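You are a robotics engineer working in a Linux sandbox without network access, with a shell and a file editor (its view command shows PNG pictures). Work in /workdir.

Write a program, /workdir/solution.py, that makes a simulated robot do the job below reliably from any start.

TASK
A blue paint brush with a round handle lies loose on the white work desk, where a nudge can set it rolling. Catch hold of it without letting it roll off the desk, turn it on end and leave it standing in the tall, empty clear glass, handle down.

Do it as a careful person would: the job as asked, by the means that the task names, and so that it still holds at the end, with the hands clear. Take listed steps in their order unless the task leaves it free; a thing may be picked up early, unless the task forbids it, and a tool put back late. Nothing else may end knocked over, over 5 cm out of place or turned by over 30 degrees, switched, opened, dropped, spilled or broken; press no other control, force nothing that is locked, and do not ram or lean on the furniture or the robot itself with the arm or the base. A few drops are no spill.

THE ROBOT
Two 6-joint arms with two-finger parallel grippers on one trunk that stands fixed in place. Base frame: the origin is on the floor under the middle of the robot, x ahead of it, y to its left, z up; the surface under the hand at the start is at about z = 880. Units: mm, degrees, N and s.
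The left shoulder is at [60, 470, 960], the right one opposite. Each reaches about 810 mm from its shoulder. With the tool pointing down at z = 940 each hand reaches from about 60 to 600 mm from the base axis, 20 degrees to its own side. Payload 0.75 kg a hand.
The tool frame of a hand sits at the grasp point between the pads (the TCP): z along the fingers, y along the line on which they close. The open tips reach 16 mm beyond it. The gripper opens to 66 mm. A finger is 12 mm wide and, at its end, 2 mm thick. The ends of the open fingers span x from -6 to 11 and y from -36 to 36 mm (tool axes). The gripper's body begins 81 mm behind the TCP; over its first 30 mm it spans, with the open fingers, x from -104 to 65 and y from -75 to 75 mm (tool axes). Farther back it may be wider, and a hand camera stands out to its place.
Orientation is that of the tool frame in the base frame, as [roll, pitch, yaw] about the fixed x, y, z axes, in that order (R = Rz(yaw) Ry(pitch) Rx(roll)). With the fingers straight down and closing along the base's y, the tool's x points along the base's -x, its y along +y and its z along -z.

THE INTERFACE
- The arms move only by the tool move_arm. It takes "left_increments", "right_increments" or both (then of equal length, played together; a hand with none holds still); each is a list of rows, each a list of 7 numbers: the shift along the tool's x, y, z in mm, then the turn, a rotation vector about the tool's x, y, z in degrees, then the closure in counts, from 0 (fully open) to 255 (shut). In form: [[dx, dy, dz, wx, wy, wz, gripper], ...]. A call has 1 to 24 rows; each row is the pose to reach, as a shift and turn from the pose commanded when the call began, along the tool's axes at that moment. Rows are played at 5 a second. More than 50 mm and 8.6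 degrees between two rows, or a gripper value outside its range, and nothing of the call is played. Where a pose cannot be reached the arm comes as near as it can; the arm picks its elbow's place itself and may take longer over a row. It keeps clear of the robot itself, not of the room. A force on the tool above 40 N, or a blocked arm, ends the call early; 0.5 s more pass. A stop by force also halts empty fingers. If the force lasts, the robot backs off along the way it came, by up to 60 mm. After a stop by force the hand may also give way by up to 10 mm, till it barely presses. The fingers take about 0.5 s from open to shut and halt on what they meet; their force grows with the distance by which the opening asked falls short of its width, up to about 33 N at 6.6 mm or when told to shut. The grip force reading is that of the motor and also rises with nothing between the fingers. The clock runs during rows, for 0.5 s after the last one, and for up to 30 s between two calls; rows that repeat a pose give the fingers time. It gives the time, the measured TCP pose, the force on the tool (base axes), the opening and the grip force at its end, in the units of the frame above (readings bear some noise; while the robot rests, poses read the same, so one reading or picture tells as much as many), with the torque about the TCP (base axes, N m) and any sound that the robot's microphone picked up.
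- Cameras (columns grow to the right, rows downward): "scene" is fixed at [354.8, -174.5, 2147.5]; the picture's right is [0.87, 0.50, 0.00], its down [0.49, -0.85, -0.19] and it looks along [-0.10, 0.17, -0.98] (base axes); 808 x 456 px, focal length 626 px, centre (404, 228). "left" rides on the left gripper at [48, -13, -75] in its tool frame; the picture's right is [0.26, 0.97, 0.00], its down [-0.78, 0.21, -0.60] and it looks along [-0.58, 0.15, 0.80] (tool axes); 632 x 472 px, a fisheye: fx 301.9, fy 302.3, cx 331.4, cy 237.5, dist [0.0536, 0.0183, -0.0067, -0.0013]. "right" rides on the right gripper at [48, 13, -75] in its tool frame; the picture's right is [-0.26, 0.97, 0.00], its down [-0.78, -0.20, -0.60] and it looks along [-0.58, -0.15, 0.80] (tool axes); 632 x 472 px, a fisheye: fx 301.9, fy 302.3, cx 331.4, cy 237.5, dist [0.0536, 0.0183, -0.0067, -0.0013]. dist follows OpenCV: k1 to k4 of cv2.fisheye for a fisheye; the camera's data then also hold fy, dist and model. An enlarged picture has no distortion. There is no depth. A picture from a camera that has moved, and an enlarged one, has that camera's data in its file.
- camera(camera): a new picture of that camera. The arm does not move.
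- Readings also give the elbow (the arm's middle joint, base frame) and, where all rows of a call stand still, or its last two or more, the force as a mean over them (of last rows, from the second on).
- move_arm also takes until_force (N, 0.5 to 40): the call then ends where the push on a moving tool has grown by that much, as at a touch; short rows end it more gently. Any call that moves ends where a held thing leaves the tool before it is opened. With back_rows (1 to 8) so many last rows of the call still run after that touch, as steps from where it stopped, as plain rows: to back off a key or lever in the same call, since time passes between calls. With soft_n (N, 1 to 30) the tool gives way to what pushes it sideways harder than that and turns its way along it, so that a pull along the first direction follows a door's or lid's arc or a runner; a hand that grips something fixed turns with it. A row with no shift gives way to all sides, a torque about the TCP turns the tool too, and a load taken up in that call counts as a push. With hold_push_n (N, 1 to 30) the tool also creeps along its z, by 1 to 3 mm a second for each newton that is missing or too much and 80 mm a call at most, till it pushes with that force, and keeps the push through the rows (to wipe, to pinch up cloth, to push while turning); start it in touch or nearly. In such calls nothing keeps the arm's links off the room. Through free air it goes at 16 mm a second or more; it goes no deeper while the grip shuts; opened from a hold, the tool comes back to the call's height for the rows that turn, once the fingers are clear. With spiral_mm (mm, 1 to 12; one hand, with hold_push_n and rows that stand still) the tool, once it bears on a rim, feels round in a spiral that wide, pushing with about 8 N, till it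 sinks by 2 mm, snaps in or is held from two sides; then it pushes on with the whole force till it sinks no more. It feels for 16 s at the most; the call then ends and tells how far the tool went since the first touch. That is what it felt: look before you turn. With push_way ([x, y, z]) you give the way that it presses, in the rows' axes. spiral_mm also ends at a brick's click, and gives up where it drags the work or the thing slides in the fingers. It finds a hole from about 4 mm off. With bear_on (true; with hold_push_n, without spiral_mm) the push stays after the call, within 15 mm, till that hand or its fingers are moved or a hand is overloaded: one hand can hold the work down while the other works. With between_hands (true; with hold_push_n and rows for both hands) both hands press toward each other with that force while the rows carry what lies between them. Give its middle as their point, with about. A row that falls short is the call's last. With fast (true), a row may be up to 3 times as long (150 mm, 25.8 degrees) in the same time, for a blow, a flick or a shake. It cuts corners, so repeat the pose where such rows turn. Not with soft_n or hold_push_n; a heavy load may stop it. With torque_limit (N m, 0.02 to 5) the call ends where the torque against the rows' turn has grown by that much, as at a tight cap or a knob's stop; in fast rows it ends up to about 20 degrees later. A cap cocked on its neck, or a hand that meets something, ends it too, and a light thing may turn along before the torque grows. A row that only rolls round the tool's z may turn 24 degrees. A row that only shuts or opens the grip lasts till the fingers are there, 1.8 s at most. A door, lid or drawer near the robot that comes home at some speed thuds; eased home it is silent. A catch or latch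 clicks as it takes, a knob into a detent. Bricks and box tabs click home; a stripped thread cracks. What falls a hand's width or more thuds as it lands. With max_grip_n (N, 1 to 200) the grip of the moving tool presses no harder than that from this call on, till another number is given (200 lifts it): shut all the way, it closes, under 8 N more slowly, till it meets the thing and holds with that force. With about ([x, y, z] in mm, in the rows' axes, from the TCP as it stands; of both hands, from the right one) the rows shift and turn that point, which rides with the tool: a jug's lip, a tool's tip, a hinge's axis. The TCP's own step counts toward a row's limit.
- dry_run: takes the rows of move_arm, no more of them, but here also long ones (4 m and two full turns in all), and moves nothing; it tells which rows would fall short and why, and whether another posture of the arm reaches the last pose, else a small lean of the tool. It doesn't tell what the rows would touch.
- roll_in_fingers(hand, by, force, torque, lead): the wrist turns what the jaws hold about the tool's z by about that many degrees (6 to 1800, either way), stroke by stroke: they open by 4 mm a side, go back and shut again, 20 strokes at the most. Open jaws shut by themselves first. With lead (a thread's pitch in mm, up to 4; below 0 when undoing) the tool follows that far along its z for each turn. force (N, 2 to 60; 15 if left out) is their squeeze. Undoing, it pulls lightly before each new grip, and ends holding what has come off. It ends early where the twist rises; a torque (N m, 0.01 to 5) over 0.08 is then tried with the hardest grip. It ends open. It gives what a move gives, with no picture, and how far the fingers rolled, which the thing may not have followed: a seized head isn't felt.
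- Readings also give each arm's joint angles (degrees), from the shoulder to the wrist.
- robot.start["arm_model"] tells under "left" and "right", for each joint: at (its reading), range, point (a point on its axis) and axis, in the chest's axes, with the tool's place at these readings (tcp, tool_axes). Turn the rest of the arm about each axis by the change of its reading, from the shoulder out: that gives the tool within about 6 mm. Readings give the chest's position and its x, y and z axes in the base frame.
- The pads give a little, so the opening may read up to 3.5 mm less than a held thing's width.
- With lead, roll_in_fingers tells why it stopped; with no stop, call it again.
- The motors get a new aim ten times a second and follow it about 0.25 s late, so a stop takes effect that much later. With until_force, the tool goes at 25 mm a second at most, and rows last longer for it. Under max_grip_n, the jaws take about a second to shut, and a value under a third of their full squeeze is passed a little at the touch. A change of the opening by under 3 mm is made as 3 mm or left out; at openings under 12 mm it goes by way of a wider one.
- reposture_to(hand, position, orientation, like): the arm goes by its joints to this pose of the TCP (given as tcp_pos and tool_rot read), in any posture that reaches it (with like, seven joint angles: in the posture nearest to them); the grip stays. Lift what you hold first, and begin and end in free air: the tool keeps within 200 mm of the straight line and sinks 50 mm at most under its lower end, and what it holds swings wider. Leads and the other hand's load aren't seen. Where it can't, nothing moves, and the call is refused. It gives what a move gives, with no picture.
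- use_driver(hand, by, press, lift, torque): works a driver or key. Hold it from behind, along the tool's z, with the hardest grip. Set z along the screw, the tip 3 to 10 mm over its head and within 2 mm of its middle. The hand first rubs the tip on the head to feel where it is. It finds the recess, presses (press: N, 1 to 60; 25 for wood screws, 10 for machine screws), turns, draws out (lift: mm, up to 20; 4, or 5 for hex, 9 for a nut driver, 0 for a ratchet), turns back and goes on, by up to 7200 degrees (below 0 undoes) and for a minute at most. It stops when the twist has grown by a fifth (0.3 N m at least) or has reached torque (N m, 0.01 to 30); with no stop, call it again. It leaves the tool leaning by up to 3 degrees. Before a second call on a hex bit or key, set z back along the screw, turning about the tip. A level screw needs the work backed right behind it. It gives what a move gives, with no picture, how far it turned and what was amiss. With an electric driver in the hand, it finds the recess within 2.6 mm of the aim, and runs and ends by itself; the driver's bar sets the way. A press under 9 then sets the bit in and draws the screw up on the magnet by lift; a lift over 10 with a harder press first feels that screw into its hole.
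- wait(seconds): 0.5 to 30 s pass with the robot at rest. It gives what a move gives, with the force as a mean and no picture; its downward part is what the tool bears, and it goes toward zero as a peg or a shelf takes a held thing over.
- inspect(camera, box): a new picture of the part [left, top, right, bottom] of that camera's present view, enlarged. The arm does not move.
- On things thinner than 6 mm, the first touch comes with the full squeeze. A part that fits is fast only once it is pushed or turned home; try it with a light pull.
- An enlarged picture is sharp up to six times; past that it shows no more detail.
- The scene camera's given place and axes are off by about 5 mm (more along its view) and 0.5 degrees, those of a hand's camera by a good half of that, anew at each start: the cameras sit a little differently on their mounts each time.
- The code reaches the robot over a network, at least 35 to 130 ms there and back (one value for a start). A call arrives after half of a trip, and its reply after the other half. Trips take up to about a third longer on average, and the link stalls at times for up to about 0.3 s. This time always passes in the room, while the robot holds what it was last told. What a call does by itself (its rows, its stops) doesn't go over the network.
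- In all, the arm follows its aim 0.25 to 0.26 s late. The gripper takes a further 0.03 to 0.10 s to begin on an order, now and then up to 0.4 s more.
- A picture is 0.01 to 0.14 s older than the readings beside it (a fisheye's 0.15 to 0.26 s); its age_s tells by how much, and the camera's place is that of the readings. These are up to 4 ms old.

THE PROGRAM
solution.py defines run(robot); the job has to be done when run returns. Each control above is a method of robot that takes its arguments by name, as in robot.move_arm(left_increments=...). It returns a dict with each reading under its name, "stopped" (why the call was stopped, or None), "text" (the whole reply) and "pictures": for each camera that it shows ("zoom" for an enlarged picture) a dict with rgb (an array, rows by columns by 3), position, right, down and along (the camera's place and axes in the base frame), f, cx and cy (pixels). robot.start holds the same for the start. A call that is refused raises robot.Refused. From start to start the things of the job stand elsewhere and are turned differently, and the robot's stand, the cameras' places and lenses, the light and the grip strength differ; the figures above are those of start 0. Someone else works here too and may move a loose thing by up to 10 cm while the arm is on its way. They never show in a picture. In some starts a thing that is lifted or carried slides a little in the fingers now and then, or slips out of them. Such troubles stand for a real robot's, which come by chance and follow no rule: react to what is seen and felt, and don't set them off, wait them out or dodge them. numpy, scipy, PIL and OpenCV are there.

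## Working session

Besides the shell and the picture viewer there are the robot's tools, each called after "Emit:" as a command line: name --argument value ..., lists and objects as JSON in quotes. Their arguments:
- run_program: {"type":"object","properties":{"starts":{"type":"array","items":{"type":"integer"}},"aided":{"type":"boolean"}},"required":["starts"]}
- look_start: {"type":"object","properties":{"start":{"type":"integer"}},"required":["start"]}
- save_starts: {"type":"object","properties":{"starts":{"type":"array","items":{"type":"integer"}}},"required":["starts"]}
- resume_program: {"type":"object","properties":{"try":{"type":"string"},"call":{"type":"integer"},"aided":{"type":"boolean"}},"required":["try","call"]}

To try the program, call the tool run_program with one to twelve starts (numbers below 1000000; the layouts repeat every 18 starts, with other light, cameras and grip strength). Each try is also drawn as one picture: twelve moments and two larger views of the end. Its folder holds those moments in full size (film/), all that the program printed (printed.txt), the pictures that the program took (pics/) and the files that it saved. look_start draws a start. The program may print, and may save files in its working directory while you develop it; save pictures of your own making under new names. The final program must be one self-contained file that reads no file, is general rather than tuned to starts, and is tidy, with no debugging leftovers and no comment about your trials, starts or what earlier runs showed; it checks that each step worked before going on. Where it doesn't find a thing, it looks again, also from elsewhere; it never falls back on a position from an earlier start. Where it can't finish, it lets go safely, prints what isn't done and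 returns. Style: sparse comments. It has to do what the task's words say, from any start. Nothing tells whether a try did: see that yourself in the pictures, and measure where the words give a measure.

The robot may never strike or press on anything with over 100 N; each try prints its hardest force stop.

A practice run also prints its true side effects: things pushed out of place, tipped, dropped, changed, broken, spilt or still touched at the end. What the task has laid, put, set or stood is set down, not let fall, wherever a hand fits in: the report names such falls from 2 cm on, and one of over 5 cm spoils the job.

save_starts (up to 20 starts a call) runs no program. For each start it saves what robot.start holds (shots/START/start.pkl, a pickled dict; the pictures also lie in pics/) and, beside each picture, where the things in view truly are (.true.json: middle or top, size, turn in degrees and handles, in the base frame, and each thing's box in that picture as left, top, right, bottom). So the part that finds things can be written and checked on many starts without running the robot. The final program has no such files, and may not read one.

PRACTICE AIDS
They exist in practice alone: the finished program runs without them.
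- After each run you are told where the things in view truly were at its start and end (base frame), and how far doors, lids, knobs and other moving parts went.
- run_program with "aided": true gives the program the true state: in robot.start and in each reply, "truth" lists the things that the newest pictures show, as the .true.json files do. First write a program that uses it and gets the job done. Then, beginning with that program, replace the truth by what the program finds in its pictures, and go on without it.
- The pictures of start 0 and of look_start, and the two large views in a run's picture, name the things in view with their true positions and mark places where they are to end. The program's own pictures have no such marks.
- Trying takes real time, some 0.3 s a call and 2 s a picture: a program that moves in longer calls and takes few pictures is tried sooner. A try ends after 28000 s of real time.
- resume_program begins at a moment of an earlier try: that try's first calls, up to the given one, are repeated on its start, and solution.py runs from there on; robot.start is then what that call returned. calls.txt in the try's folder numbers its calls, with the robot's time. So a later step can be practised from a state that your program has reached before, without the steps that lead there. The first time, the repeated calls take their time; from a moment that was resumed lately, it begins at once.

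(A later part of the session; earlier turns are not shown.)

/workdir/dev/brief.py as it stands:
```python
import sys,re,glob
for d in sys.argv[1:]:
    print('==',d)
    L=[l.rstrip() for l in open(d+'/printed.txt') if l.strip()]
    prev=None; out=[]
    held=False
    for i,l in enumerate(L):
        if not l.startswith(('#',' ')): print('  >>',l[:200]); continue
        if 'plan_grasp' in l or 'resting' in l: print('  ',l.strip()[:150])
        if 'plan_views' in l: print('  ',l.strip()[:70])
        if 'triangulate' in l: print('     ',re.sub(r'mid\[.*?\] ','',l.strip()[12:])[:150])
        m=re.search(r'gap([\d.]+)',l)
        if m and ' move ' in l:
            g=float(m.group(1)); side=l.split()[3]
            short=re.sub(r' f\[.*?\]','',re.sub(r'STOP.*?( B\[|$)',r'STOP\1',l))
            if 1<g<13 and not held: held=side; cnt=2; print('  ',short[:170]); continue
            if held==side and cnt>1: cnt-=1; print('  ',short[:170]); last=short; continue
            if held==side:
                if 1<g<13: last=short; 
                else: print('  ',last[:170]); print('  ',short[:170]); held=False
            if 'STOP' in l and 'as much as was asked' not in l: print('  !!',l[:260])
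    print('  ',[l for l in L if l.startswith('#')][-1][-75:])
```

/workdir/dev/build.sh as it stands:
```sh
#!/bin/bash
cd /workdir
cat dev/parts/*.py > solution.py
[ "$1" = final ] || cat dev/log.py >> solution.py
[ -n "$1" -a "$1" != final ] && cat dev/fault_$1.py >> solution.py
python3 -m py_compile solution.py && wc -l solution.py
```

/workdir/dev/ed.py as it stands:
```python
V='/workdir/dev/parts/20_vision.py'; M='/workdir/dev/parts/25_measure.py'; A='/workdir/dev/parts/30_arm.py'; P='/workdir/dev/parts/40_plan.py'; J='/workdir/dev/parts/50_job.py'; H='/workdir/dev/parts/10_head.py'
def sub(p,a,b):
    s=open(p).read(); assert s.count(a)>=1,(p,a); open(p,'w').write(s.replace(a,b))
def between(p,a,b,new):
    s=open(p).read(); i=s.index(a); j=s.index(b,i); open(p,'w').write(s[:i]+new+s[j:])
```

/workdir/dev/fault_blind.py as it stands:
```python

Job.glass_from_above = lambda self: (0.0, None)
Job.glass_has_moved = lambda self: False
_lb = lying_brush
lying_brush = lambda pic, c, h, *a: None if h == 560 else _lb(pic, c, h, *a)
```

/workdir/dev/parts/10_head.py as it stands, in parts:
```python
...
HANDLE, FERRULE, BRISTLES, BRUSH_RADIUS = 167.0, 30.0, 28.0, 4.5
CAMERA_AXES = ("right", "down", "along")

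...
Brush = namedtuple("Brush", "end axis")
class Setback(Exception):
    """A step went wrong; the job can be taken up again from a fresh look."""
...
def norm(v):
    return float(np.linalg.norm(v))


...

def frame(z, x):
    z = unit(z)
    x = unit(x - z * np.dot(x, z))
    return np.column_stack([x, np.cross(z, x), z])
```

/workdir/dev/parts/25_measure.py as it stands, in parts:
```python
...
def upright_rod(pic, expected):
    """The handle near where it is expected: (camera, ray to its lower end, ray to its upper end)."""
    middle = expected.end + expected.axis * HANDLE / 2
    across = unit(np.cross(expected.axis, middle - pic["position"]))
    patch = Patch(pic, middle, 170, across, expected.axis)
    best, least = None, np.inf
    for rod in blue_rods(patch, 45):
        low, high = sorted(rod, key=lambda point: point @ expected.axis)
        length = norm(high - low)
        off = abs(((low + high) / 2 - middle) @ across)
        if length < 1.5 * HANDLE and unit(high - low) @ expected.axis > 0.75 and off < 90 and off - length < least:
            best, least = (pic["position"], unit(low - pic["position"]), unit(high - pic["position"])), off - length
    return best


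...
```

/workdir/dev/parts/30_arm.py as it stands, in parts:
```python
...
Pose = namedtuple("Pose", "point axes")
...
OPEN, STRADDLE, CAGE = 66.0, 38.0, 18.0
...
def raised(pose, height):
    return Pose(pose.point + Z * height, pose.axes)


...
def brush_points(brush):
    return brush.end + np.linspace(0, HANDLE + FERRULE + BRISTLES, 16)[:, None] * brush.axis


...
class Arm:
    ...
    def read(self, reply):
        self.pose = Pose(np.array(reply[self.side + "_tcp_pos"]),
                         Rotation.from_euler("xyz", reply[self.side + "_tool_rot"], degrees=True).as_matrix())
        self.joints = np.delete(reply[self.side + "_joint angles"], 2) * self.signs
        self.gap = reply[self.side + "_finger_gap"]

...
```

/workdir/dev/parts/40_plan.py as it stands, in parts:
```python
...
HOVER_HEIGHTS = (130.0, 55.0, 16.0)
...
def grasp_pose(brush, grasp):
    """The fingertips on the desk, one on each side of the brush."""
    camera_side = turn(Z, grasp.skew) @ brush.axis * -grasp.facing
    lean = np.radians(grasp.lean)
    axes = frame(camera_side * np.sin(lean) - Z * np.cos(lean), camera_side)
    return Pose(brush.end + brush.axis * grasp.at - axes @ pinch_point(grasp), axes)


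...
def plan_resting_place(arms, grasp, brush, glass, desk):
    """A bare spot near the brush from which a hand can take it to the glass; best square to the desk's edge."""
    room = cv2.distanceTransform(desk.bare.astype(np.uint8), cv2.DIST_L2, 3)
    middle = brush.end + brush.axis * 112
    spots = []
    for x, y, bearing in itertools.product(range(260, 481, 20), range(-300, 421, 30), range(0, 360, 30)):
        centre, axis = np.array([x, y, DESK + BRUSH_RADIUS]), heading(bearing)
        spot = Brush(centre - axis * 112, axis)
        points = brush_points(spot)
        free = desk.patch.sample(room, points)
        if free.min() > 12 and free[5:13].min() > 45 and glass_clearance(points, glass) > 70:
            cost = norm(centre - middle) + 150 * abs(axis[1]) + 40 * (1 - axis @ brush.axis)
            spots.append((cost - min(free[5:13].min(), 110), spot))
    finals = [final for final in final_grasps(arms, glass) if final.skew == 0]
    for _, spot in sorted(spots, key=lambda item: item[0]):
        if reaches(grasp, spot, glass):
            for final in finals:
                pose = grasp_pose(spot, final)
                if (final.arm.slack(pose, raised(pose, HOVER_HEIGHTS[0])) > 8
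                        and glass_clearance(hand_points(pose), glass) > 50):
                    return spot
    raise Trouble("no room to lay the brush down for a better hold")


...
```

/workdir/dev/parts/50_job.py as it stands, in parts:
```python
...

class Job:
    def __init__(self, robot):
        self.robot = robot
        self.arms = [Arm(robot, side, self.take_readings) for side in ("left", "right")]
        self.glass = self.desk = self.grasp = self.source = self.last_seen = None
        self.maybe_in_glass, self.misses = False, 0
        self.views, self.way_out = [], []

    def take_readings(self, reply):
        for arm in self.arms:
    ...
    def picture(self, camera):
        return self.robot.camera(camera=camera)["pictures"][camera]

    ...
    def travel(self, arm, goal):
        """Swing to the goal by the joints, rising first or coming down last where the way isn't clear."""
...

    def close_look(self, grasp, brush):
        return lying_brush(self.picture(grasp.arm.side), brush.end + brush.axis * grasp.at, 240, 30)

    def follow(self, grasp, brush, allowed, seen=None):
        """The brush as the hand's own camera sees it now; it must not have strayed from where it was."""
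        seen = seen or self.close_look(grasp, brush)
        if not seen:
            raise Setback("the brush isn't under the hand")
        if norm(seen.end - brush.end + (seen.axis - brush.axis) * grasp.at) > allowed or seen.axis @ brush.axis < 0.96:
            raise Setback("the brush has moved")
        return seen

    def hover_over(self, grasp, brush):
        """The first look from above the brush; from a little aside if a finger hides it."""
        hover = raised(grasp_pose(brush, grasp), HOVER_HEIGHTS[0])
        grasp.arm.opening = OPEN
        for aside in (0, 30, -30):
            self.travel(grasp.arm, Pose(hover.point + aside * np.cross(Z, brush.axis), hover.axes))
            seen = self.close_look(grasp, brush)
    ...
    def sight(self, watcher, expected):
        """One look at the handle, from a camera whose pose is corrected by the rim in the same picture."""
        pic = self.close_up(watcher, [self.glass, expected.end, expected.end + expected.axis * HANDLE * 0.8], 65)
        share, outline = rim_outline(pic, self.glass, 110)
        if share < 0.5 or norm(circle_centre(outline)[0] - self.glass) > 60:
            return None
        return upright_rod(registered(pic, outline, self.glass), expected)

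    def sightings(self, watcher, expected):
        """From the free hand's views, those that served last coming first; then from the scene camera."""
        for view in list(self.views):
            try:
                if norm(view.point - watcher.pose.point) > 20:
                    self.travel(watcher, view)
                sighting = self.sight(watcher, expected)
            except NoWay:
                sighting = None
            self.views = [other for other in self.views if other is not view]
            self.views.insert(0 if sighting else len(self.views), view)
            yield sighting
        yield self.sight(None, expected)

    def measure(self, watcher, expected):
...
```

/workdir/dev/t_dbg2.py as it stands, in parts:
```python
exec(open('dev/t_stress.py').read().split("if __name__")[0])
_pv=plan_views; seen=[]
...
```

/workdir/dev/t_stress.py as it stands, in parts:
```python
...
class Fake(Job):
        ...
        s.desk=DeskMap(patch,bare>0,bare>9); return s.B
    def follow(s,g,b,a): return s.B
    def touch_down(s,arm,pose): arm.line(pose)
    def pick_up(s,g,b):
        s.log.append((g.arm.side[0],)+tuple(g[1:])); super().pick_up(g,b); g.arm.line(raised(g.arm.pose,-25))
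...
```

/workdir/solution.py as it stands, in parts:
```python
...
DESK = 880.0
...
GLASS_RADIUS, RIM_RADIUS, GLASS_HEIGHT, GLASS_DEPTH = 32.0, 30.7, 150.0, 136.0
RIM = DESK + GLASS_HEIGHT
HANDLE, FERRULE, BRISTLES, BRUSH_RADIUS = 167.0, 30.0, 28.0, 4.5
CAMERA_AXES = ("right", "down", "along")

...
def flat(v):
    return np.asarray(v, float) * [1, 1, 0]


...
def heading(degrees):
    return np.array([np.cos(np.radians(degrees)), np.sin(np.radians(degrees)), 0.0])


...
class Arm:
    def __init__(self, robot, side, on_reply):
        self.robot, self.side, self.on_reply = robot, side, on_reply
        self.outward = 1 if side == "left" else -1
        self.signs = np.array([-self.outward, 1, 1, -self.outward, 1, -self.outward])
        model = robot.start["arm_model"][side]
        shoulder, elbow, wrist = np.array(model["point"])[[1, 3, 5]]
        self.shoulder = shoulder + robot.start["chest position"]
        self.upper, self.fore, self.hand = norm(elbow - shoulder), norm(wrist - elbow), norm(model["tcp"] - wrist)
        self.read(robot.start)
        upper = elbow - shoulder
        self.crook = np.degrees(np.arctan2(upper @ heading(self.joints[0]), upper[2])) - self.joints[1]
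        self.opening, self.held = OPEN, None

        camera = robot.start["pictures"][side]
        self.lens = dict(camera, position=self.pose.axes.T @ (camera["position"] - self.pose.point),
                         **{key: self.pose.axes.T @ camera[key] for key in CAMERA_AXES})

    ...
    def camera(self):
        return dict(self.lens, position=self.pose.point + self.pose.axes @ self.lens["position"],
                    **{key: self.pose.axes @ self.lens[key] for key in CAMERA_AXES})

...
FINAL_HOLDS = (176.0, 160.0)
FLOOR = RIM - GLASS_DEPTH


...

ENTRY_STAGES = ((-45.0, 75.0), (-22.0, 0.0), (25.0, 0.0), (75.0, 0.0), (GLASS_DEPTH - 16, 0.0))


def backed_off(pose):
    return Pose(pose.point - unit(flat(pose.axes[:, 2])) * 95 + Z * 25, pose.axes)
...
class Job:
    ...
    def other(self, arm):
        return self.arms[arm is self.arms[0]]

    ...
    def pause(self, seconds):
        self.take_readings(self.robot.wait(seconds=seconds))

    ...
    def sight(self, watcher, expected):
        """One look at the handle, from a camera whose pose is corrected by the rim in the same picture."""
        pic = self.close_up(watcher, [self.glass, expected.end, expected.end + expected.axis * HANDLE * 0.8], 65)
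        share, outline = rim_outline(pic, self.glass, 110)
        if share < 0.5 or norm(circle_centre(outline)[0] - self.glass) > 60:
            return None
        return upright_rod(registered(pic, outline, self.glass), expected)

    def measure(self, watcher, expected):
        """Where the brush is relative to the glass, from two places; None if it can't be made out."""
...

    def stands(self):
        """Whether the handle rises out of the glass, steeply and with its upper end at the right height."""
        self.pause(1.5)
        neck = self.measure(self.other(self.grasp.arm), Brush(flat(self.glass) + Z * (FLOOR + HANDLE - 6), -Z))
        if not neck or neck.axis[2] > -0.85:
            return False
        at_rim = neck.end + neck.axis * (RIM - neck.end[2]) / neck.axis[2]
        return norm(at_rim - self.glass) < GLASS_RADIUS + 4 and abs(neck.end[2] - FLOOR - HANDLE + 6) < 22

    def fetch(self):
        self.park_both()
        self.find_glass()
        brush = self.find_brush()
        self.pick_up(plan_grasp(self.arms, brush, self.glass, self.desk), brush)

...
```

```bash
cd /workdir; python3 - <<'EOF'
exec(open('/workdir/dev/ed.py').read())
between(J,"    def close_look(","    def pick_up(",'''    def close_look(self, grasp, brush):
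        return lying_brush(self.picture(grasp.arm.side), point_on(brush, grasp.at), 240, 30)

    def follow(self, grasp, brush, allowed):
        return same_brush(brush, self.close_look(grasp, brush), grasp.at, allowed)

    def hover_over(self, grasp, brush):
        """The first look from above the brush; from a little aside if a finger hides it."""
        hover = raised(grasp_pose(brush, grasp), HOVER_HEIGHTS[0])
        grasp.arm.opening = OPEN
        for aside in (0, 30, -30):
            self.travel(grasp.arm, Pose(hover.point + aside * np.cross(Z, brush.axis), hover.axes))
            seen = self.close_look(grasp, brush)
            if seen:
                break
        return same_brush(brush, seen, grasp.at, 70)

''')
sub(J,'''class Job:
''','''def same_brush(brush, seen, at, allowed):
    """The brush as it is seen now, if it hasn't strayed from where it was."""
    if not seen:
        raise Setback("the brush isn't under the hand")
    if norm(point_on(seen, at) - point_on(brush, at)) > allowed or seen.axis @ brush.axis < 0.96:
        raise Setback("the brush has moved")
    return seen


class Job:
''')
sub(H,'''def frame(z, x):''','''def point_on(brush, distance):
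    return brush.end + brush.axis * distance


def frame(z, x):''')
sub(V if False else M,"middle = expected.end + expected.axis * HANDLE / 2","middle = point_on(expected, HANDLE / 2)")
sub(P,"Pose(brush.end + brush.axis * grasp.at - axes","Pose(point_on(brush, grasp.at) - axes")
sub(P,"middle = brush.end + brush.axis * 112","middle = point_on(brush, LENGTH / 2)")
sub(P,"Brush(centre - axis * 112, axis)","Brush(centre - axis * LENGTH / 2, axis)")
sub(J,"expected.end + expected.axis * HANDLE * 0.8]","point_on(expected, 0.8 * HANDLE)]")
sub(A,"return brush.end + np.linspace(0, HANDLE + FERRULE + BRISTLES, 16)[:, None] * brush.axis","return point_on(brush, np.linspace(0, LENGTH, 16)[:, None])")
sub(H,"CAMERA_AXES =","LENGTH = HANDLE + FERRULE + BRISTLES\nCAMERA_AXES =")
s=open('dev/t_stress.py').read().replace("    def follow(s,g,b,a): return s.B\n","    def close_look(s,g,b): return s.B\n"); open('dev/t_stress.py','w').write(s)
EOF
cat >> dev/fault_blind.py <<'EOF'
EOF
cat > dev/fault_oneview.py <<'EOF'

_pv = plan_views
plan_views = lambda *a: _pv(*a)[:1]
EOF
export OMP_NUM_THREADS=1; python3 dev/t_stress.py 54 | cut -c1-250; dev/build.sh blind
```

```text
50 2 False [361.  67.] 350 [320.   0.] 347 16 [] {'Taking a fresh look: no hand can get at the brush where it lies.': 1, 'no hand can get at the brush where it lies': 1} 0.9
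0 18 18 regrasps 1 right 0
1 18 18 regrasps 0 right 0
2 17 18 regrasps 10 right 2
1171 solution.py
```

Emit:
run_program --starts '[35]' --aided true

```text
start 35: the program ran to its end; ended at 112 s after 71 calls; force stops 0; side effects: none; picture: runs/020_start35/film.png
truly, at the start (base frame, mm): art brush middle [385.0, 129.0, 885.0], turned -171.0 degrees; jar of brushes top [330.0, -93.0, 894.0], turned -84.0 degrees; tall glass middle [330.0, -93.0, 955.0], turned -84.0 degrees; focal bead middle [600.0, 130.0, 891.0], turned -90.0 degrees; focal bead middle [600.0, 200.0, 891.0], turned -90.0 degrees; focal bead middle [620.0, 165.0, 891.0], turned -90.0 degrees; picked heart charm middle [632.0, -200.0, 887.0], turned -84.0 degrees
truly, at the end (base frame, mm): art brush middle [316.0, -105.0, 1005.0], turned -133.0 degrees; jar of brushes top [330.0, -93.0, 894.0], turned -84.0 degrees; tall glass middle [330.0, -93.0, 955.0], turned -84.0 degrees; green finished dish middle [625.0, 470.0, 891.0], turned -90.0 degrees; badge kit middle [631.0, -435.0, 883.0], turned -90.0 degrees; badge kit middle [623.0, -500.0, 883.0], turned -90.0 degrees; badge kit middle [633.0, -370.0, 883.0], turned -90.0 degrees
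```

```bash
cd /workdir; python3 dev/brief.py runs/020_start* | cut -c1-170; dev/build.sh oneview
```

```text
== runs/020_start35
   plan_grasp ('left', (176.0, 1, np.int64(18), 0, True))
   #27 38.9 move l n6 d[0. 0. 0.] p[316.9 134.8 891. ] gap6.0 gf25.8 B[386, 127, 885] y-173 t1 z[879, 891] G[330, -93] t0
   #28 41.3 move l n9 d[ 19.2   2.6 -56.8] p[312.7 140.2 927.8] gap6.0 gf25.3 B[384, 136, 922] y-172 t3 z[916, 927] G[330, -93] t0
   plan_views (Entry(bearing=-89.84004865419361, tilt=0), [array([ 150.3,
      end[ 306.6  -30.4 1073.9] axis[-0.12, 0.06, 0.99] az155 miss 1.0 | vs expected [ -6.3 -17.5  -4.4] [-6.7  3.2 -0.5]
      end[ 312.9  -89.4 1051. ] axis[0.01, 0.02, 1.0] az77 miss 0.1 | vs expected [ 1.9 -0.8 -1.2] [ 0.2  1.5 -0. ]
      end[ 307.5  -87.2 1004.3] axis[-0.01, -0.01, 1.0] az-136 miss 0.0 | vs expected [-1.7  0.6 -1.7] [-0.4 -0.4 -0. ]
      end[307.6 -88.8 949.6] axis[-0.01, -0.01, 1.0] az-130 miss 0.1 | vs expected [-1.7  2.2 -5.7] [-0.2 -0.4 -0. ]
      end[306.9 -85.7 905.4] axis[0.02, -0.01, 1.0] az-27 miss 0.1 | vs expected [-3.1  1.  -1.8] [ 0.6 -0.  -0. ]
   #61 90.2 move l n4 d[6.6 0.2 2.4] p[ 342.   -72.8 1094.4] gap5.7 gf24.2 B[331, -92, 1010] y-108 t88 z[897, 1122] G[330, -93] t0
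   #62 91.8 move l n5 d[0. 0. 0.] p[ 341.9  -72.7 1093.3] gap17.7 gf0.0 B[317, -105, 1005] y-133 t81 z[893, 1116] G[330, -93] t0
      end[ 291.2 -108.2 1052.9] axis[0.13, 0.12, -0.98] az42 miss 0.3 | vs expected [-19.7 -18.8  -2.1] [7.6 6.9 0.9]
  >> The brush stands in the glass, handle down.
   9.3] gap65.8 gf0.1 B[316, -105, 1005] y-133 t81 z[893, 1116] G[330, -93] t0
1169 solution.py
```

Emit:
run_program --starts '[32,33,34]' --aided true

```text
start 32: the program ran to its end; ended at 80 s after 62 calls; force stops 0; side effects: none; picture: runs/021_start32/film.png
truly, at the start (base frame, mm): art brush middle [365.0, 341.0, 885.0], turned -115.0 degrees; jar of brushes top [320.0, 0.0, 894.0], turned -101.0 degrees; ordered wristlet middle [570.0, -533.0, 1021.0], turned 0.0 degrees; order stand middle [570.0, -480.0, 985.0], turned -90.0 degrees; badge kit middle [573.0, -350.0, 883.0], turned -90.0 degrees; badge kit middle [581.0, -285.0, 883.0], turned -90.0 degrees; focal bead middle [550.0, 350.0, 891.0], turned -90.0 degrees; letter stamping press letter dial middle [716.0, -475.0, 1007.0], turned to 0.0 degrees (shut 0.0, open 300.0); focal bead middle [550.0, 280.0, 891.0], turned -90.0 degrees; focal bead middle [570.0, 315.0, 891.0], turned -90.0 degrees; wet resin bezel pendant middle [570.0, 450.0, 882.0], turned -70.0 degrees; cured resin bezel pendant middle [550.0, 515.0, 882.0], turned -105.0 degrees; badge kit middle [583.0, -220.0, 883.0], turned -90.0 degrees; letter stamping press ram middle [760.0, -475.0, 1010.0], slid to -0.0 (shut 0.0, open 46.0); letter stamping press lever middle [749.0, -507.0, 1124.0], turned to -0.0 degrees (shut 0.0, open 55.0); badge press lever middle [749.0, -337.0, 1128.0], turned to -0.0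 degrees (shut 0.0, open 55.0)
truly, at the end (base frame, mm): art brush middle [305.0, -11.0, 1005.0], turned -136.0 degrees; jar of brushes top [320.0, 0.0, 894.0], turned -101.0 degrees; ordered wristlet middle [570.0, -533.0, 1021.0], turned 0.0 degrees; focal bead middle [550.0, 350.0, 891.0], turned -90.0 degrees; order stand middle [570.0, -480.0, 985.0], turned -90.0 degrees; badge kit middle [573.0, -350.0, 883.0], turned -90.0 degrees; focal bead middle [550.0, 280.0, 891.0], turned -90.0 degrees; wet resin bezel pendant middle [570.0, 450.0, 882.0], turned -70.0 degrees; focal bead middle [570.0, 315.0, 891.0], turned -90.0 degrees; badge kit middle [581.0, -285.0, 883.0], turned -90.0 degrees; badge kit middle [583.0, -220.0, 883.0], turned -90.0 degrees; green finished dish middle [575.0, 620.0, 891.0], turned -90.0 degrees
truly, parts that move: letter stamping press letter dial turns from 0 (shut) to 300 (open) degrees: 0 at the start, 0 to 0 on the way, 0 at the end; letter stamping press ram slides from 0 (shut) to 46 (open) mm: -0 at the start, -0 to -0 on the way, -0 at the end; letter stamping press lever turns from 0 (shut) to 55 (open) degrees: -0 at the start, -0 to -0 on the way, -0 at the end; badge press lever turns from 0 (shut) to 55 (open) degrees: -0 at the start, -0 to -0 on the way, -0 at the end

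start 33: the program ran to its end; ended at 187 s after 146 calls; force stops 0; side effects: none; picture: runs/021_start33/film.png
truly, at the start (base frame, mm): art brush middle [364.0, 153.0, 885.0], turned -57.0 degrees; jar of brushes top [288.0, -192.0, 894.0], turned -125.0 degrees; tall glass middle [288.0, -192.0, 955.0], turned -125.0 degrees; picked heart charm middle [532.0, -150.0, 887.0], turned -84.0 degrees; focal bead middle [500.0, 180.0, 891.0], turned -90.0 degrees; picked star charm middle [560.0, -150.0, 887.0], turned -90.0 degrees; cream sorting dish middle [560.0, -150.0, 891.0], turned -90.0 degrees; focal bead middle [500.0, 250.0, 891.0], turned -90.0 degrees; focal bead middle [520.0, 215.0, 891.0], turned -90.0 degrees; picked bear charm middle [588.0, -150.0, 887.0], turned -90.0 degrees; badge kit middle [533.0, -320.0, 883.0], turned -90.0 degrees; pink pick dish middle [570.0, 10.0, 891.0], turned -90.0 degrees; jewelry pliers middle [593.0, 166.0, 888.0], turned -70.0 degrees; badge kit middle [531.0, -385.0, 883.0], turned -90.0 degrees; felt buffing block middle [635.0, -250.0, 897.0], turned -85.0 degrees; badge kit middle [523.0, -450.0, 883.0], turned -90.0 degrees
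truly, at the end (base frame, mm): art brush middle [336.0, 63.0, 885.0], turned -3.0 degrees; jar of brushes top [288.0, -192.0, 894.0], turned -125.0 degrees; tall glass middle [288.0, -192.0, 955.0], turned -125.0 degrees; cured resin bezel pendant middle [500.0, 415.0, 882.0], turned -105.0 degrees; ordered wristlet middle [520.0, -633.0, 1021.0], turned 0.0 degrees; badge kit middle [523.0, -450.0, 883.0], turned -90.0 degrees; badge kit middle [531.0, -385.0, 883.0], turned -90.0 degrees; badge kit middle [533.0, -320.0, 883.0], turned -90.0 degrees; green finished dish middle [525.0, 520.0, 891.0], turned -90.0 degrees; focal bead middle [500.0, 250.0, 891.0], turned -90.0 degrees; order stand middle [520.0, -580.0, 985.0], turned -90.0 degrees; focal bead middle [520.0, 215.0, 891.0], turned -90.0 degrees; focal bead middle [500.0, 180.0, 891.0], turned -90.0 degrees; badge press lever middle [699.0, -437.0, 1128.0], turned to -0.0 degrees (shut 0.0, open 55.0); picked heart charm middle [532.0, -150.0, 887.0], turned -84.0 degrees
truly, parts that move: badge press lever turns from 0 (shut) to 55 (open) degrees: -0 at the start, -0 to -0 on the way, -0 at the end; letter stamping press letter dial turns from 0 (shut) to 300 (open) degrees: 0 at the start, 0 to 0 on the way, 0 at the end; badge press ram slides from 0 (shut) to 48 (open) mm: -0 at the start, -0 to -0 on the way, -0 at the end

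start 34: the program ran to its end; ended at 158 s after 124 calls; force stops 0; side effects: none; picture: runs/021_start34/film.png
truly, at the start (base frame, mm): art brush middle [326.0, 189.0, 885.0], turned -175.0 degrees; jar of brushes top [261.0, 86.0, 894.0], turned 171.0 degrees; ordered wristlet middle [520.0, -533.0, 1021.0], turned 0.0 degrees; order stand middle [520.0, -480.0, 985.0], turned -90.0 degrees; badge kit middle [523.0, -350.0, 883.0], turned -90.0 degrees; letter stamping press letter dial middle [666.0, -475.0, 1007.0], turned to 0.0 degrees (shut 0.0, open 300.0); badge kit middle [531.0, -285.0, 883.0], turned -90.0 degrees; focal bead middle [500.0, 350.0, 891.0], turned -90.0 degrees; focal bead middle [500.0, 280.0, 891.0], turned -90.0 degrees; focal bead middle [520.0, 315.0, 891.0], turned -90.0 degrees; letter stamping press ram middle [710.0, -475.0, 1010.0], slid to -0.0 (shut 0.0, open 46.0); badge kit middle [533.0, -220.0, 883.0], turned -90.0 degrees; wet resin bezel pendant middle [520.0, 450.0, 882.0], turned -70.0 degrees; cured resin bezel pendant middle [500.0, 515.0, 882.0], turned -105.0 degrees; badge press lever middle [699.0, -337.0, 1128.0], turned to -0.0 degrees (shut 0.0, open 55.0); tall glass middle [261.0, 86.0, 955.0], turned 171.0 degrees
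truly, at the end (base frame, mm): art brush middle [267.0, 102.0, 1002.0], turned 43.0 degrees; jar of brushes top [261.0, 86.0, 894.0], turned 171.0 degrees; ordered wristlet middle [520.0, -533.0, 1021.0], turned 0.0 degrees; order stand middle [520.0, -480.0, 985.0], turned -90.0 degrees; focal bead middle [500.0, 350.0, 891.0], turned -90.0 degrees; badge kit middle [523.0, -350.0, 883.0], turned -90.0 degrees; cured resin bezel pendant middle [500.0, 515.0, 882.0], turned -105.0 degrees; wet resin bezel pendant middle [520.0, 450.0, 882.0], turned -70.0 degrees; focal bead middle [500.0, 280.0, 891.0], turned -90.0 degrees; focal bead middle [520.0, 315.0, 891.0], turned -90.0 degrees; badge kit middle [531.0, -285.0, 883.0], turned -90.0 degrees; tall glass middle [261.0, 86.0, 955.0], turned 171.0 degrees; badge kit middle [533.0, -220.0, 883.0], turned -90.0 degrees; letter stamping press letter dial middle [666.0, -475.0, 1007.0], turned to 0.0 degrees (shut 0.0, open 300.0); green finished dish middle [525.0, 620.0, 891.0], turned -90.0 degrees; jewelry pliers middle [593.0, 267.0, 888.0], turned -70.0 degrees
truly, parts that move: letter stamping press letter dial turns from 0 (shut) to 300 (open) degrees: 0 at the start, 0 to 0 on the way, 0 at the end; letter stamping press ram slides from 0 (shut) to 46 (open) mm: -0 at the start, -0 to -0 on the way, -0 at the end; badge press lever turns from 0 (shut) to 55 (open) degrees: -0 at the start, -0 to -0 on the way, -0 at the end; badge press ram slides from 0 (shut) to 48 (open) mm: -0 at the start, -0 to -0 on the way, -0 at the end
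```

```bash
cd /workdir; python3 dev/brief.py runs/021_start* | cut -c1-170; dev/build.sh
```

```text
== runs/021_start32
   plan_grasp ('left', (176.0, 1, np.int64(18), 0, True))
  >> Taking a fresh look: the brush has moved.
   plan_grasp ('left', (176.0, 1, np.int64(18), 0, True))
   #25 33.7 move l n6 d[0. 0. 0.] p[316.4 213.5 899.4] gap6.6 gf29.2 B[336, 267, 885] y-114 t0 z[880, 890] G[320, 0] t0
   #26 36.1 move l n9 d[ 18.6   0.3 -57. ] p[313.6 217.2 940. ] gap6.5 gf29.5 B[333, 271, 927] y-114 t3 z[919, 934] G[320, 0] t0
   plan_views (Entry(bearing=-85.1508085138238, tilt=0), [array([ 169.7, 
      end[ 303.9   90.2 1088.7] axis[-0.01, 0.04, 1.0] az102 miss 0.3 | vs expected [-4.2  6.4  9.6] [-0.1  1.4 -0. ]
      end[ 316.6    9.  1050.1] axis[-0.01, -0.01, 1.0] az-158 miss 0.0 | vs expected [ 2.3  1.8 -3.6] [-0.4 -0.2 -0. ]
      end[ 317.5    8.9 1003.3] axis[-0.01, -0.0, 1.0] az-167 miss 0.2 | vs expected [ 1.9  1.3 -2.2] [-0.3 -0.1 -0. ]
      end[314.9  10.3 959.4] axis[0.01, 0.01, 1.0] az48 miss 0.5 | vs expected [ 0.3  0.9 -1. ] [ 0.8  0.2 -0. ]
      end[313.4  11.7 907.7] axis[0.01, -0.02, 1.0] az-70 miss 0.1 | vs expected [-0.8  3.  -2.4] [ 0.2 -1.  -0. ]
   #53 60.4 move l n4 d[ 6.8 -0.2  1.3] p[ 311.3    6.4 1071. ] gap6.5 gf28.9 B[320, 1, 1007] y-113 t88 z[894, 1119] G[320, 0] t0
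   #54 62.6 move l n5 d[0. 0. 0.] p[ 311.3    6.4 1070.5] gap18.5 gf0.2 B[316, -1, 1006] y-136 t88 z[894, 1119] G[320, 0] t0
      end[ 293.3   -8.5 1052.2] axis[0.13, 0.11, -0.99] az41 miss 0.9 | vs expected [-20.8 -17.4  -2.8] [7.3 6.3 0.8]
  >> The brush stands in the glass, handle down.
   9 -9.4] gap65.5 gf0.0 B[305, -11, 1005] y-136 t83 z[893, 1116] G[320, 0] t0
== runs/021_start33
   plan_grasp ('left', (176.0, 1, np.int64(10), -6, True))
  >> Taking a fresh look: the brush has moved.
   plan_grasp ('left', (120, 1, 0, 0, False))
   #26 35.4 move l n6 d[0. 0. 0.] p[350.2  43.3 896.9] gap7.8 gf23.2 B[348, 61, 885] y-65 t39 z[878, 892] G[288, -192] t0
   #27 37.8 move l n9 d[  0.4  -0.3 -60. ] p[351.3  45.5 937.8] gap7.8 gf23.6 B[349, 64, 927] y-64 t40 z[916, 938] G[288, -192] t0
   plan_resting_place end[227.5  60.  884.5] mid[340.   60.  884.5] axis[1.0, 0.0, 0.0] az0
   #35 49.5 move l n5 d[0. 0. 0.] p[346.1  58.1 897.2] gap7.7 gf23.1 B[335, 63, 885] y-2 t38 z[878, 893] G[288, -192] t0
   #36 51.2 move l n5 d[0. 0. 0.] p[346.4  58.6 897.1] gap17.4 gf0.1 B[335, 63, 885] y-2 t36 z[878, 892] G[288, -192] t0
   plan_grasp ('left', (176.0, 1, np.int64(0), 0, True))
   #56 78.0 move l n6 d[0. 0. 0.] p[397.8  53.2 897. ] gap6.0 gf26.7 B[335, 60, 885] y-3 t38 z[878, 892] G[288, -192] t0
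   #57 80.3 move l n9 d[ -1.6  -2.4 -59.9] p[396.2  56.4 936.3] gap6.0 gf27.0 B[333, 63, 926] y-3 t36 z[916, 935] G[288, -192] t0
   plan_views (Entry(bearing=-94.6259613452349, tilt=0), [array([ 133.2, 
  >> Taking a fresh look: the brush can't be made out at the glass.
   plan_views (Entry(bearing=-94.62256771157132, tilt=0), [array([ 133.2,
  >> Taking a fresh look: the brush can't be made out at the glass.
   plan_views (Entry(bearing=-94.62498621124628, tilt=0), [array([ 133.2,
  >> Taking a fresh look: the brush can't be made out at the glass.
   plan_views (Entry(bearing=-94.62475288751143, tilt=0), [array([ 133.2,
  >> Taking a fresh look: the brush can't be made out at the glass.
   plan_views (Entry(bearing=-94.62504218156616, tilt=0), [array([ 133.2,
  >> Taking a fresh look: the brush can't be made out at the glass.
   plan_views (Entry(bearing=-94.62394685852554, tilt=0), [array([ 133.2,
  >> Taking a fresh look: the brush can't be made out at the glass.
   plan_views (Entry(bearing=-94.62559443330704, tilt=0), [array([ 133.2,
  >> Taking a fresh look: the brush can't be made out at the glass.
   plan_views (Entry(bearing=-94.62396427471624, tilt=0), [array([ 133.2,
  >> Taking a fresh look: the brush can't be made out at the glass.
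  >> Not done: the brush wasn't seen standing in the glass (too many attempts failed).
   #142 178.1 move l n5 d[0. 0. 0.] p[400.1  55.6 896.7] gap6.0 gf27.5 B[336, 63, 886] y-3 t36 z[877, 895] G[288, -192] t0
   #143 179.6 move l n5 d[0. 0. 0.] p[400.4  57.4 897. ] gap17.1 gf0.1 B[336, 63, 885] y-3 t36 z[878, 892] G[288, -192] t0
   3.8  8.6] gap38.0 gf0.1 B[336, 63, 885] y-3 t36 z[878, 892] G[288, -192] t0
== runs/021_start34
   plan_grasp ('left', (120, -1, 15, 0, False))
  >> Taking a fresh look: the brush isn't under the hand.
   plan_grasp ('left', (60, -1, 28, 0, False))
  >> Taking a fresh look: the brush has moved.
   plan_grasp ('left', (80, -1, 28, 0, False))
   #47 54.0 move l n6 d[0. 0. 0.] p[332.6 146.4 900.9] gap6.0 gf26.0 B[300, 140, 885] y-170 t3 z[880, 890] G[261, 86] t0
   #48 56.5 move l n9 d[ 28.4  -0.7 -52.9] p[331.2 151.1 940.7] gap6.0 gf25.7 B[298, 144, 926] y-170 t1 z[918, 933] G[261, 86] t0
   plan_resting_place end[452.5 270.  884.5] mid[340.  270.  884.5] axis[-1.0, 0.0, 0.0] az180
   #57 70.4 move l n5 d[0. 0. 0.] p[373.6 269.1 899.3] gap6.0 gf26.5 B[341, 269, 885] y180 t2 z[880, 890] G[261, 86] t0
   #58 73.1 move l n5 d[0. 0. 0.] p[373.9 269.5 899.1] gap17.7 gf0.1 B[341, 269, 885] y180 t0 z[880, 890] G[261, 86] t0
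   plan_grasp ('left', (176.0, 1, np.int64(18), 0, True))
   #77 101.5 move l n6 d[0. 0. 0.] p[273.6 274.9 894.9] gap6.3 gf27.1 B[341, 269, 885] y180 t0 z[879, 891] G[261, 86] t0
   #78 103.9 move l n9 d[ 18.8   0.3 -57. ] p[271.3 278.6 941.9] gap6.3 gf27.2 B[340, 274, 932] y180 t1 z[926, 937] G[261, 86] t0
   plan_views (Entry(bearing=-86.44986160773244, tilt=0), [array([ 128.6,
      end[ 251.4  157.4 1076.9] axis[-0.07, -0.04, 1.0] az-150 miss 0.8 | vs expected [-3.2 -5.  -2.2] [-4.1 -2.7 -0.2]
      end[ 260.1   87.5 1051.1] axis[-0.02, 0.03, 1.0] az115 miss 0.1 | vs expected [ 0.7  0.1 -1. ] [-0.6  1.9 -0. ]
      end[ 257.9   88.3 1003.8] axis[0.01, 0.0, 1.0] az27 miss 0.0 | vs expected [ 0.4  0.5 -1.1] [ 0.   0.2 -0. ]
      end[263.9  92.2 944.1] axis[-0.01, -0.0, 1.0] az-154 miss 0.3 | vs expected [  4.3   4.4 -10.6] [ 0.1 -0.1  0. ]
      end[274.2  98.4 883.2] axis[-0.07, -0.05, 1.0] az-148 miss 1.2 | vs expected [ 14.2  10.1 -26.9] [-4.2 -2.7 -0.2]
      end[272.3  97.2 893. ] axis[-0.06, -0.05, 1.0] az-143 miss 1.4 | vs expected [ 14.5   8.1 -15.3] [-4.1 -2.4 -0.2]
      end[269.7  94.  910.2] axis[-0.06, -0.04, 1.0] az-147 miss 1.7 | vs expected [6.6 6.1 1.8] [-2.5 -2.1 -0.1]
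   #115 138.3 move l n4 d[6.8 1.4 1.2] p[ 277.1  108.8 1126.5] gap6.3 gf27.3 B[258, 88, 1055] y16 t92 z[944, 1166] G[258, 85] t2
   #116 140.2 move l n5 d[0. 0. 0.] p[ 275.9  108.1 1125.4] gap18.3 gf0.1 B[260, 104, 1003] y55 t100 z[892, 1114] G[261, 86] t0
      end[ 271.3  111.4 1055.3] axis[-0.09, -0.13, -0.99] az-123 miss 0.3 | vs expected [12.2 23.4  0.3] [-5.  -7.5  0.7]
  >> The brush stands in the glass, handle down.
   7 -10.8] gap66.0 gf0.0 B[267, 102, 1002] y43 t99 z[892, 1113] G[261, 86] t0
1166 solution.py
```

```bash
cd /workdir; grep -v "^ *$" runs/021_start34/printed.txt | sed -n '8,72p' | sed 's/ f\[.*gf[0-9.]*//; s/ d\[[^]]*\]//; s/ z\[.*//' | grep -v "rim_outline\|insp" | cut -c1-150
```

```text
#6 5.2 came scene B[326, 189, 885] y-175 t0
     lying_brush end[441.2 203.6 884.5] mid[329.2 193.2 884.5] axis[-1.0, -0.09, 0.0] az-175
     plan_grasp ('left', (120, -1, 15, 0, False))
#7 9.2 move l n10 p[ 321.   198.5 1027.9] B[326, 189, 885] y-175 t0
#8 9.2 came left B[326, 189, 885] y-175 t0
     lying_brush end[433.9 196.5 884.5] mid[321.9 186.5 884.5] axis[-1.0, -0.09, 0.0] az-175
#9 11.3 move l n7 p[321.9 181.3 956.1] B[326, 189, 885] y-175 t0
#10 11.3 came left B[326, 189, 885] y-175 t0
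     lying_brush end[436.6 197.8 884.5] mid[324.6 188.1 884.5] axis[-1.0, -0.09, 0.0] az-175
#11 12.9 move l n4 p[318.7 186.5 914.1] B[299, 143, 885] y-168 t0
#12 12.9 came left B[299, 143, 885] y-168 t0
     lying_brush None
Taking a fresh look: the brush isn't under the hand.
#13 15.0 move l n7 p[317.3 188.7 947.9] B[299, 143, 885] y-168 t0
#14 18.0 move l n12 p[ 279.6  410.9 1143.6] B[299, 143, 885] y-168 t0
#15 18.0 came scene B[299, 143, 885] y-168 t0
#17 18.0 came scene B[299, 143, 885] y-168 t0
     lying_brush None
#18 20.5 move l n5 p[ 297.8  332.4 1175.3] B[299, 143, 885] y-168 t0
#19 20.5 came left B[299, 143, 885] y-168 t0
     lying_brush None
#20 22.5 move l n6 p[ 314.7  195.5 1178.6] B[299, 143, 885] y-168 t0
#21 22.5 came left B[299, 143, 885] y-168 t0
     lying_brush end[397.8 161.7 884.5] mid[287.4 139.8 884.5] axis[-0.98, -0.19, 0.0] az-169
     plan_grasp ('left', (60, -1, 28, 0, False))
#22 25.4 move l n9 p[ 346.   149.5 1025.1] B[299, 143, 885] y-168 t0
#23 25.4 came left B[299, 143, 885] y-168 t0
     lying_brush end[402.7 161.8 884.5] mid[292.1 141.  884.5] axis[-0.98, -0.19, 0.0] az-169
#24 27.4 move l n6 p[354.1 151.  957.8] B[299, 143, 885] y-168 t0
#25 27.4 came left B[299, 143, 885] y-168 t0
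     lying_brush end[402.  162.5 884.5] mid[291.6 141.1 884.5] axis[-0.98, -0.19, 0.0] az-169
#26 29.1 move l n5 p[350.  153.9 913.3] B[299, 143, 885] y-168 t0
#27 29.1 came left B[299, 143, 885] y-168 t0
     lying_brush end[420.7 166.6 884.5] mid[310.4 144.8 884.5] axis[-0.98, -0.19, 0.0] az-169
Taking a fresh look: the brush has moved.
#28 31.2 move l n7 p[347.6 155.3 942.4] B[299, 143, 885] y-168 t0
#29 34.6 move l n14 p[ 279.6  410.3 1145.9] B[299, 143, 885] y-168 t0
#30 34.6 came scene B[299, 143, 885] y-168 t0
#32 34.6 came scene B[299, 143, 885] y-168 t0
     lying_brush None
#33 37.2 move l n5 p[ 298.4  333.2 1177.1] B[299, 143, 885] y-168 t0
#34 37.2 came left B[299, 143, 885] y-168 t0
     lying_brush None
#35 39.1 move l n6 p[ 316.1  195.1 1176.8] B[299, 143, 885] y-168 t0
#36 39.1 came left B[299, 143, 885] y-168 t0
     lying_brush end[398.9 163.2 884.5] mid[288.5 141.3 884.5] axis[-0.98, -0.19, 0.0] az-169
     plan_grasp ('left', (80, -1, 28, 0, False))
#37 42.1 move l n9 p[ 328.4  147.9 1030.3] B[299, 143, 885] y-168 t0
#38 42.1 came left B[299, 143, 885] y-168 t0
     lying_brush end[402.5 163.4 884.5] mid[292.1 142.1 884.5] axis[-0.98, -0.19, 0.0] az-169
#39 44.3 move l n7 p[330.4 149.  953.7] B[299, 143, 885] y-168 t0
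#40 44.3 came left B[299, 143, 885] y-168 t0
     lying_brush end[404.3 163.  884.5] mid[293.9 141.3 884.5] axis[-0.98, -0.19, 0.0] az-169
#41 45.8 move l n4 p[332.1 148.5 913.3] B[299, 143, 885] y-168 t0
#42 45.8 came left B[299, 143, 885] y-168 t0
     lying_brush end[403.6 163.2 884.5] mid[293.2 141.4 884.5] axis[-0.98, -0.19, 0.0] az-169
#43 48.5 move l n10 p[332.4 148.2 901.1] B[299, 143, 885] y-168 t0
#44 50.1 move l n5 p[332.4 148.3 901.1] B[299, 143, 885] y-168 t0
#45 50.1 came left B[299, 143, 885] y-168 t0
```

```bash
cd /workdir; python3 - <<'EOF'
exec(open('/workdir/dev/ed.py').read())
sub(J,'''        """From the free hand's views, those that served last coming first; then from the scene camera."""''','''        """From the free hand's views, those that served last coming first; above the rim, also from overhead."""''')
sub(J,"""        yield self.sight(None, expected)
""","""        if expected.end[2] > RIM:
            yield self.sight(None, expected)
""")
sub(A,"""        upper = elbow - shoulder
        self.crook = np.degrees(np.arctan2(upper @ heading(self.joints[0]), upper[2])) - self.joints[1]
""","""        reach_out, reach_up = (elbow - shoulder) @ heading(self.joints[0]), elbow[2] - shoulder[2]
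        self.crook = np.degrees(np.arctan2(reach_out, reach_up)) - self.joints[1]
""")
sub(P,"""ENTRY_STAGES = ((-45.0, 75.0), (-22.0, 0.0), (25.0, 0.0), (75.0, 0.0), (GLASS_DEPTH - 16, 0.0))


""","")
sub(P,"""FLOOR = RIM - GLASS_DEPTH
""","""# The handle's end on its way in: (depth under the rim, distance short of the glass).
ENTRY_STAGES = ((-45.0, 75.0), (-22.0, 0.0), (25.0, 0.0), (75.0, 0.0), (GLASS_DEPTH - 16, 0.0))
""")
sub(H,"RIM = DESK + GLASS_HEIGHT\n","RIM = DESK + GLASS_HEIGHT\nGLASS_FLOOR = RIM - GLASS_DEPTH\n")
between(J,"    def stands(self):","    def fetch(",'''    def stands(self):
        """Whether the handle rises out of the glass, steeply and with its upper end at the right height."""
        self.pause(1.5)
        height = GLASS_FLOOR + HANDLE - 6
        neck = self.measure(self.other(self.grasp.arm), Brush(flat(self.glass) + Z * height, -Z))
        if not neck or neck.axis[2] > -0.85:
            return False
        at_rim = point_on(neck, (RIM - neck.end[2]) / neck.axis[2])
        return norm(at_rim - self.glass) < GLASS_RADIUS + 4 and abs(neck.end[2] - height) < 22

''')
EOF
grep -n "FLOOR" dev/parts/*; awk 'length>120{print FILENAME": "FNR": "length}' dev/parts/*.py; dev/build.sh final; python3 - <<'EOF'
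import ast,re
s=open('/workdir/solution.py').read(); t=ast.parse(s)
names=set()
for n in ast.walk(t):
    if isinstance(n,(ast.FunctionDef,ast.ClassDef)): names.add(n.name)
    if isinstance(n,ast.Name) and isinstance(n.ctx,ast.Store): names.add(n.id)
    if isinstance(n,ast.Attribute) and isinstance(n.ctx,ast.Store): names.add(n.attr)
print([n for n in names if len(re.findall(r'\b'+n+r'\b',s))<2])
EOF
```

```text
dev/parts/10_head.py:17:GLASS_FLOOR = RIM - GLASS_DEPTH
dev/parts/50_job.py:363:        height = GLASS_FLOOR + HANDLE - 6
1097 solution.py
[]
```

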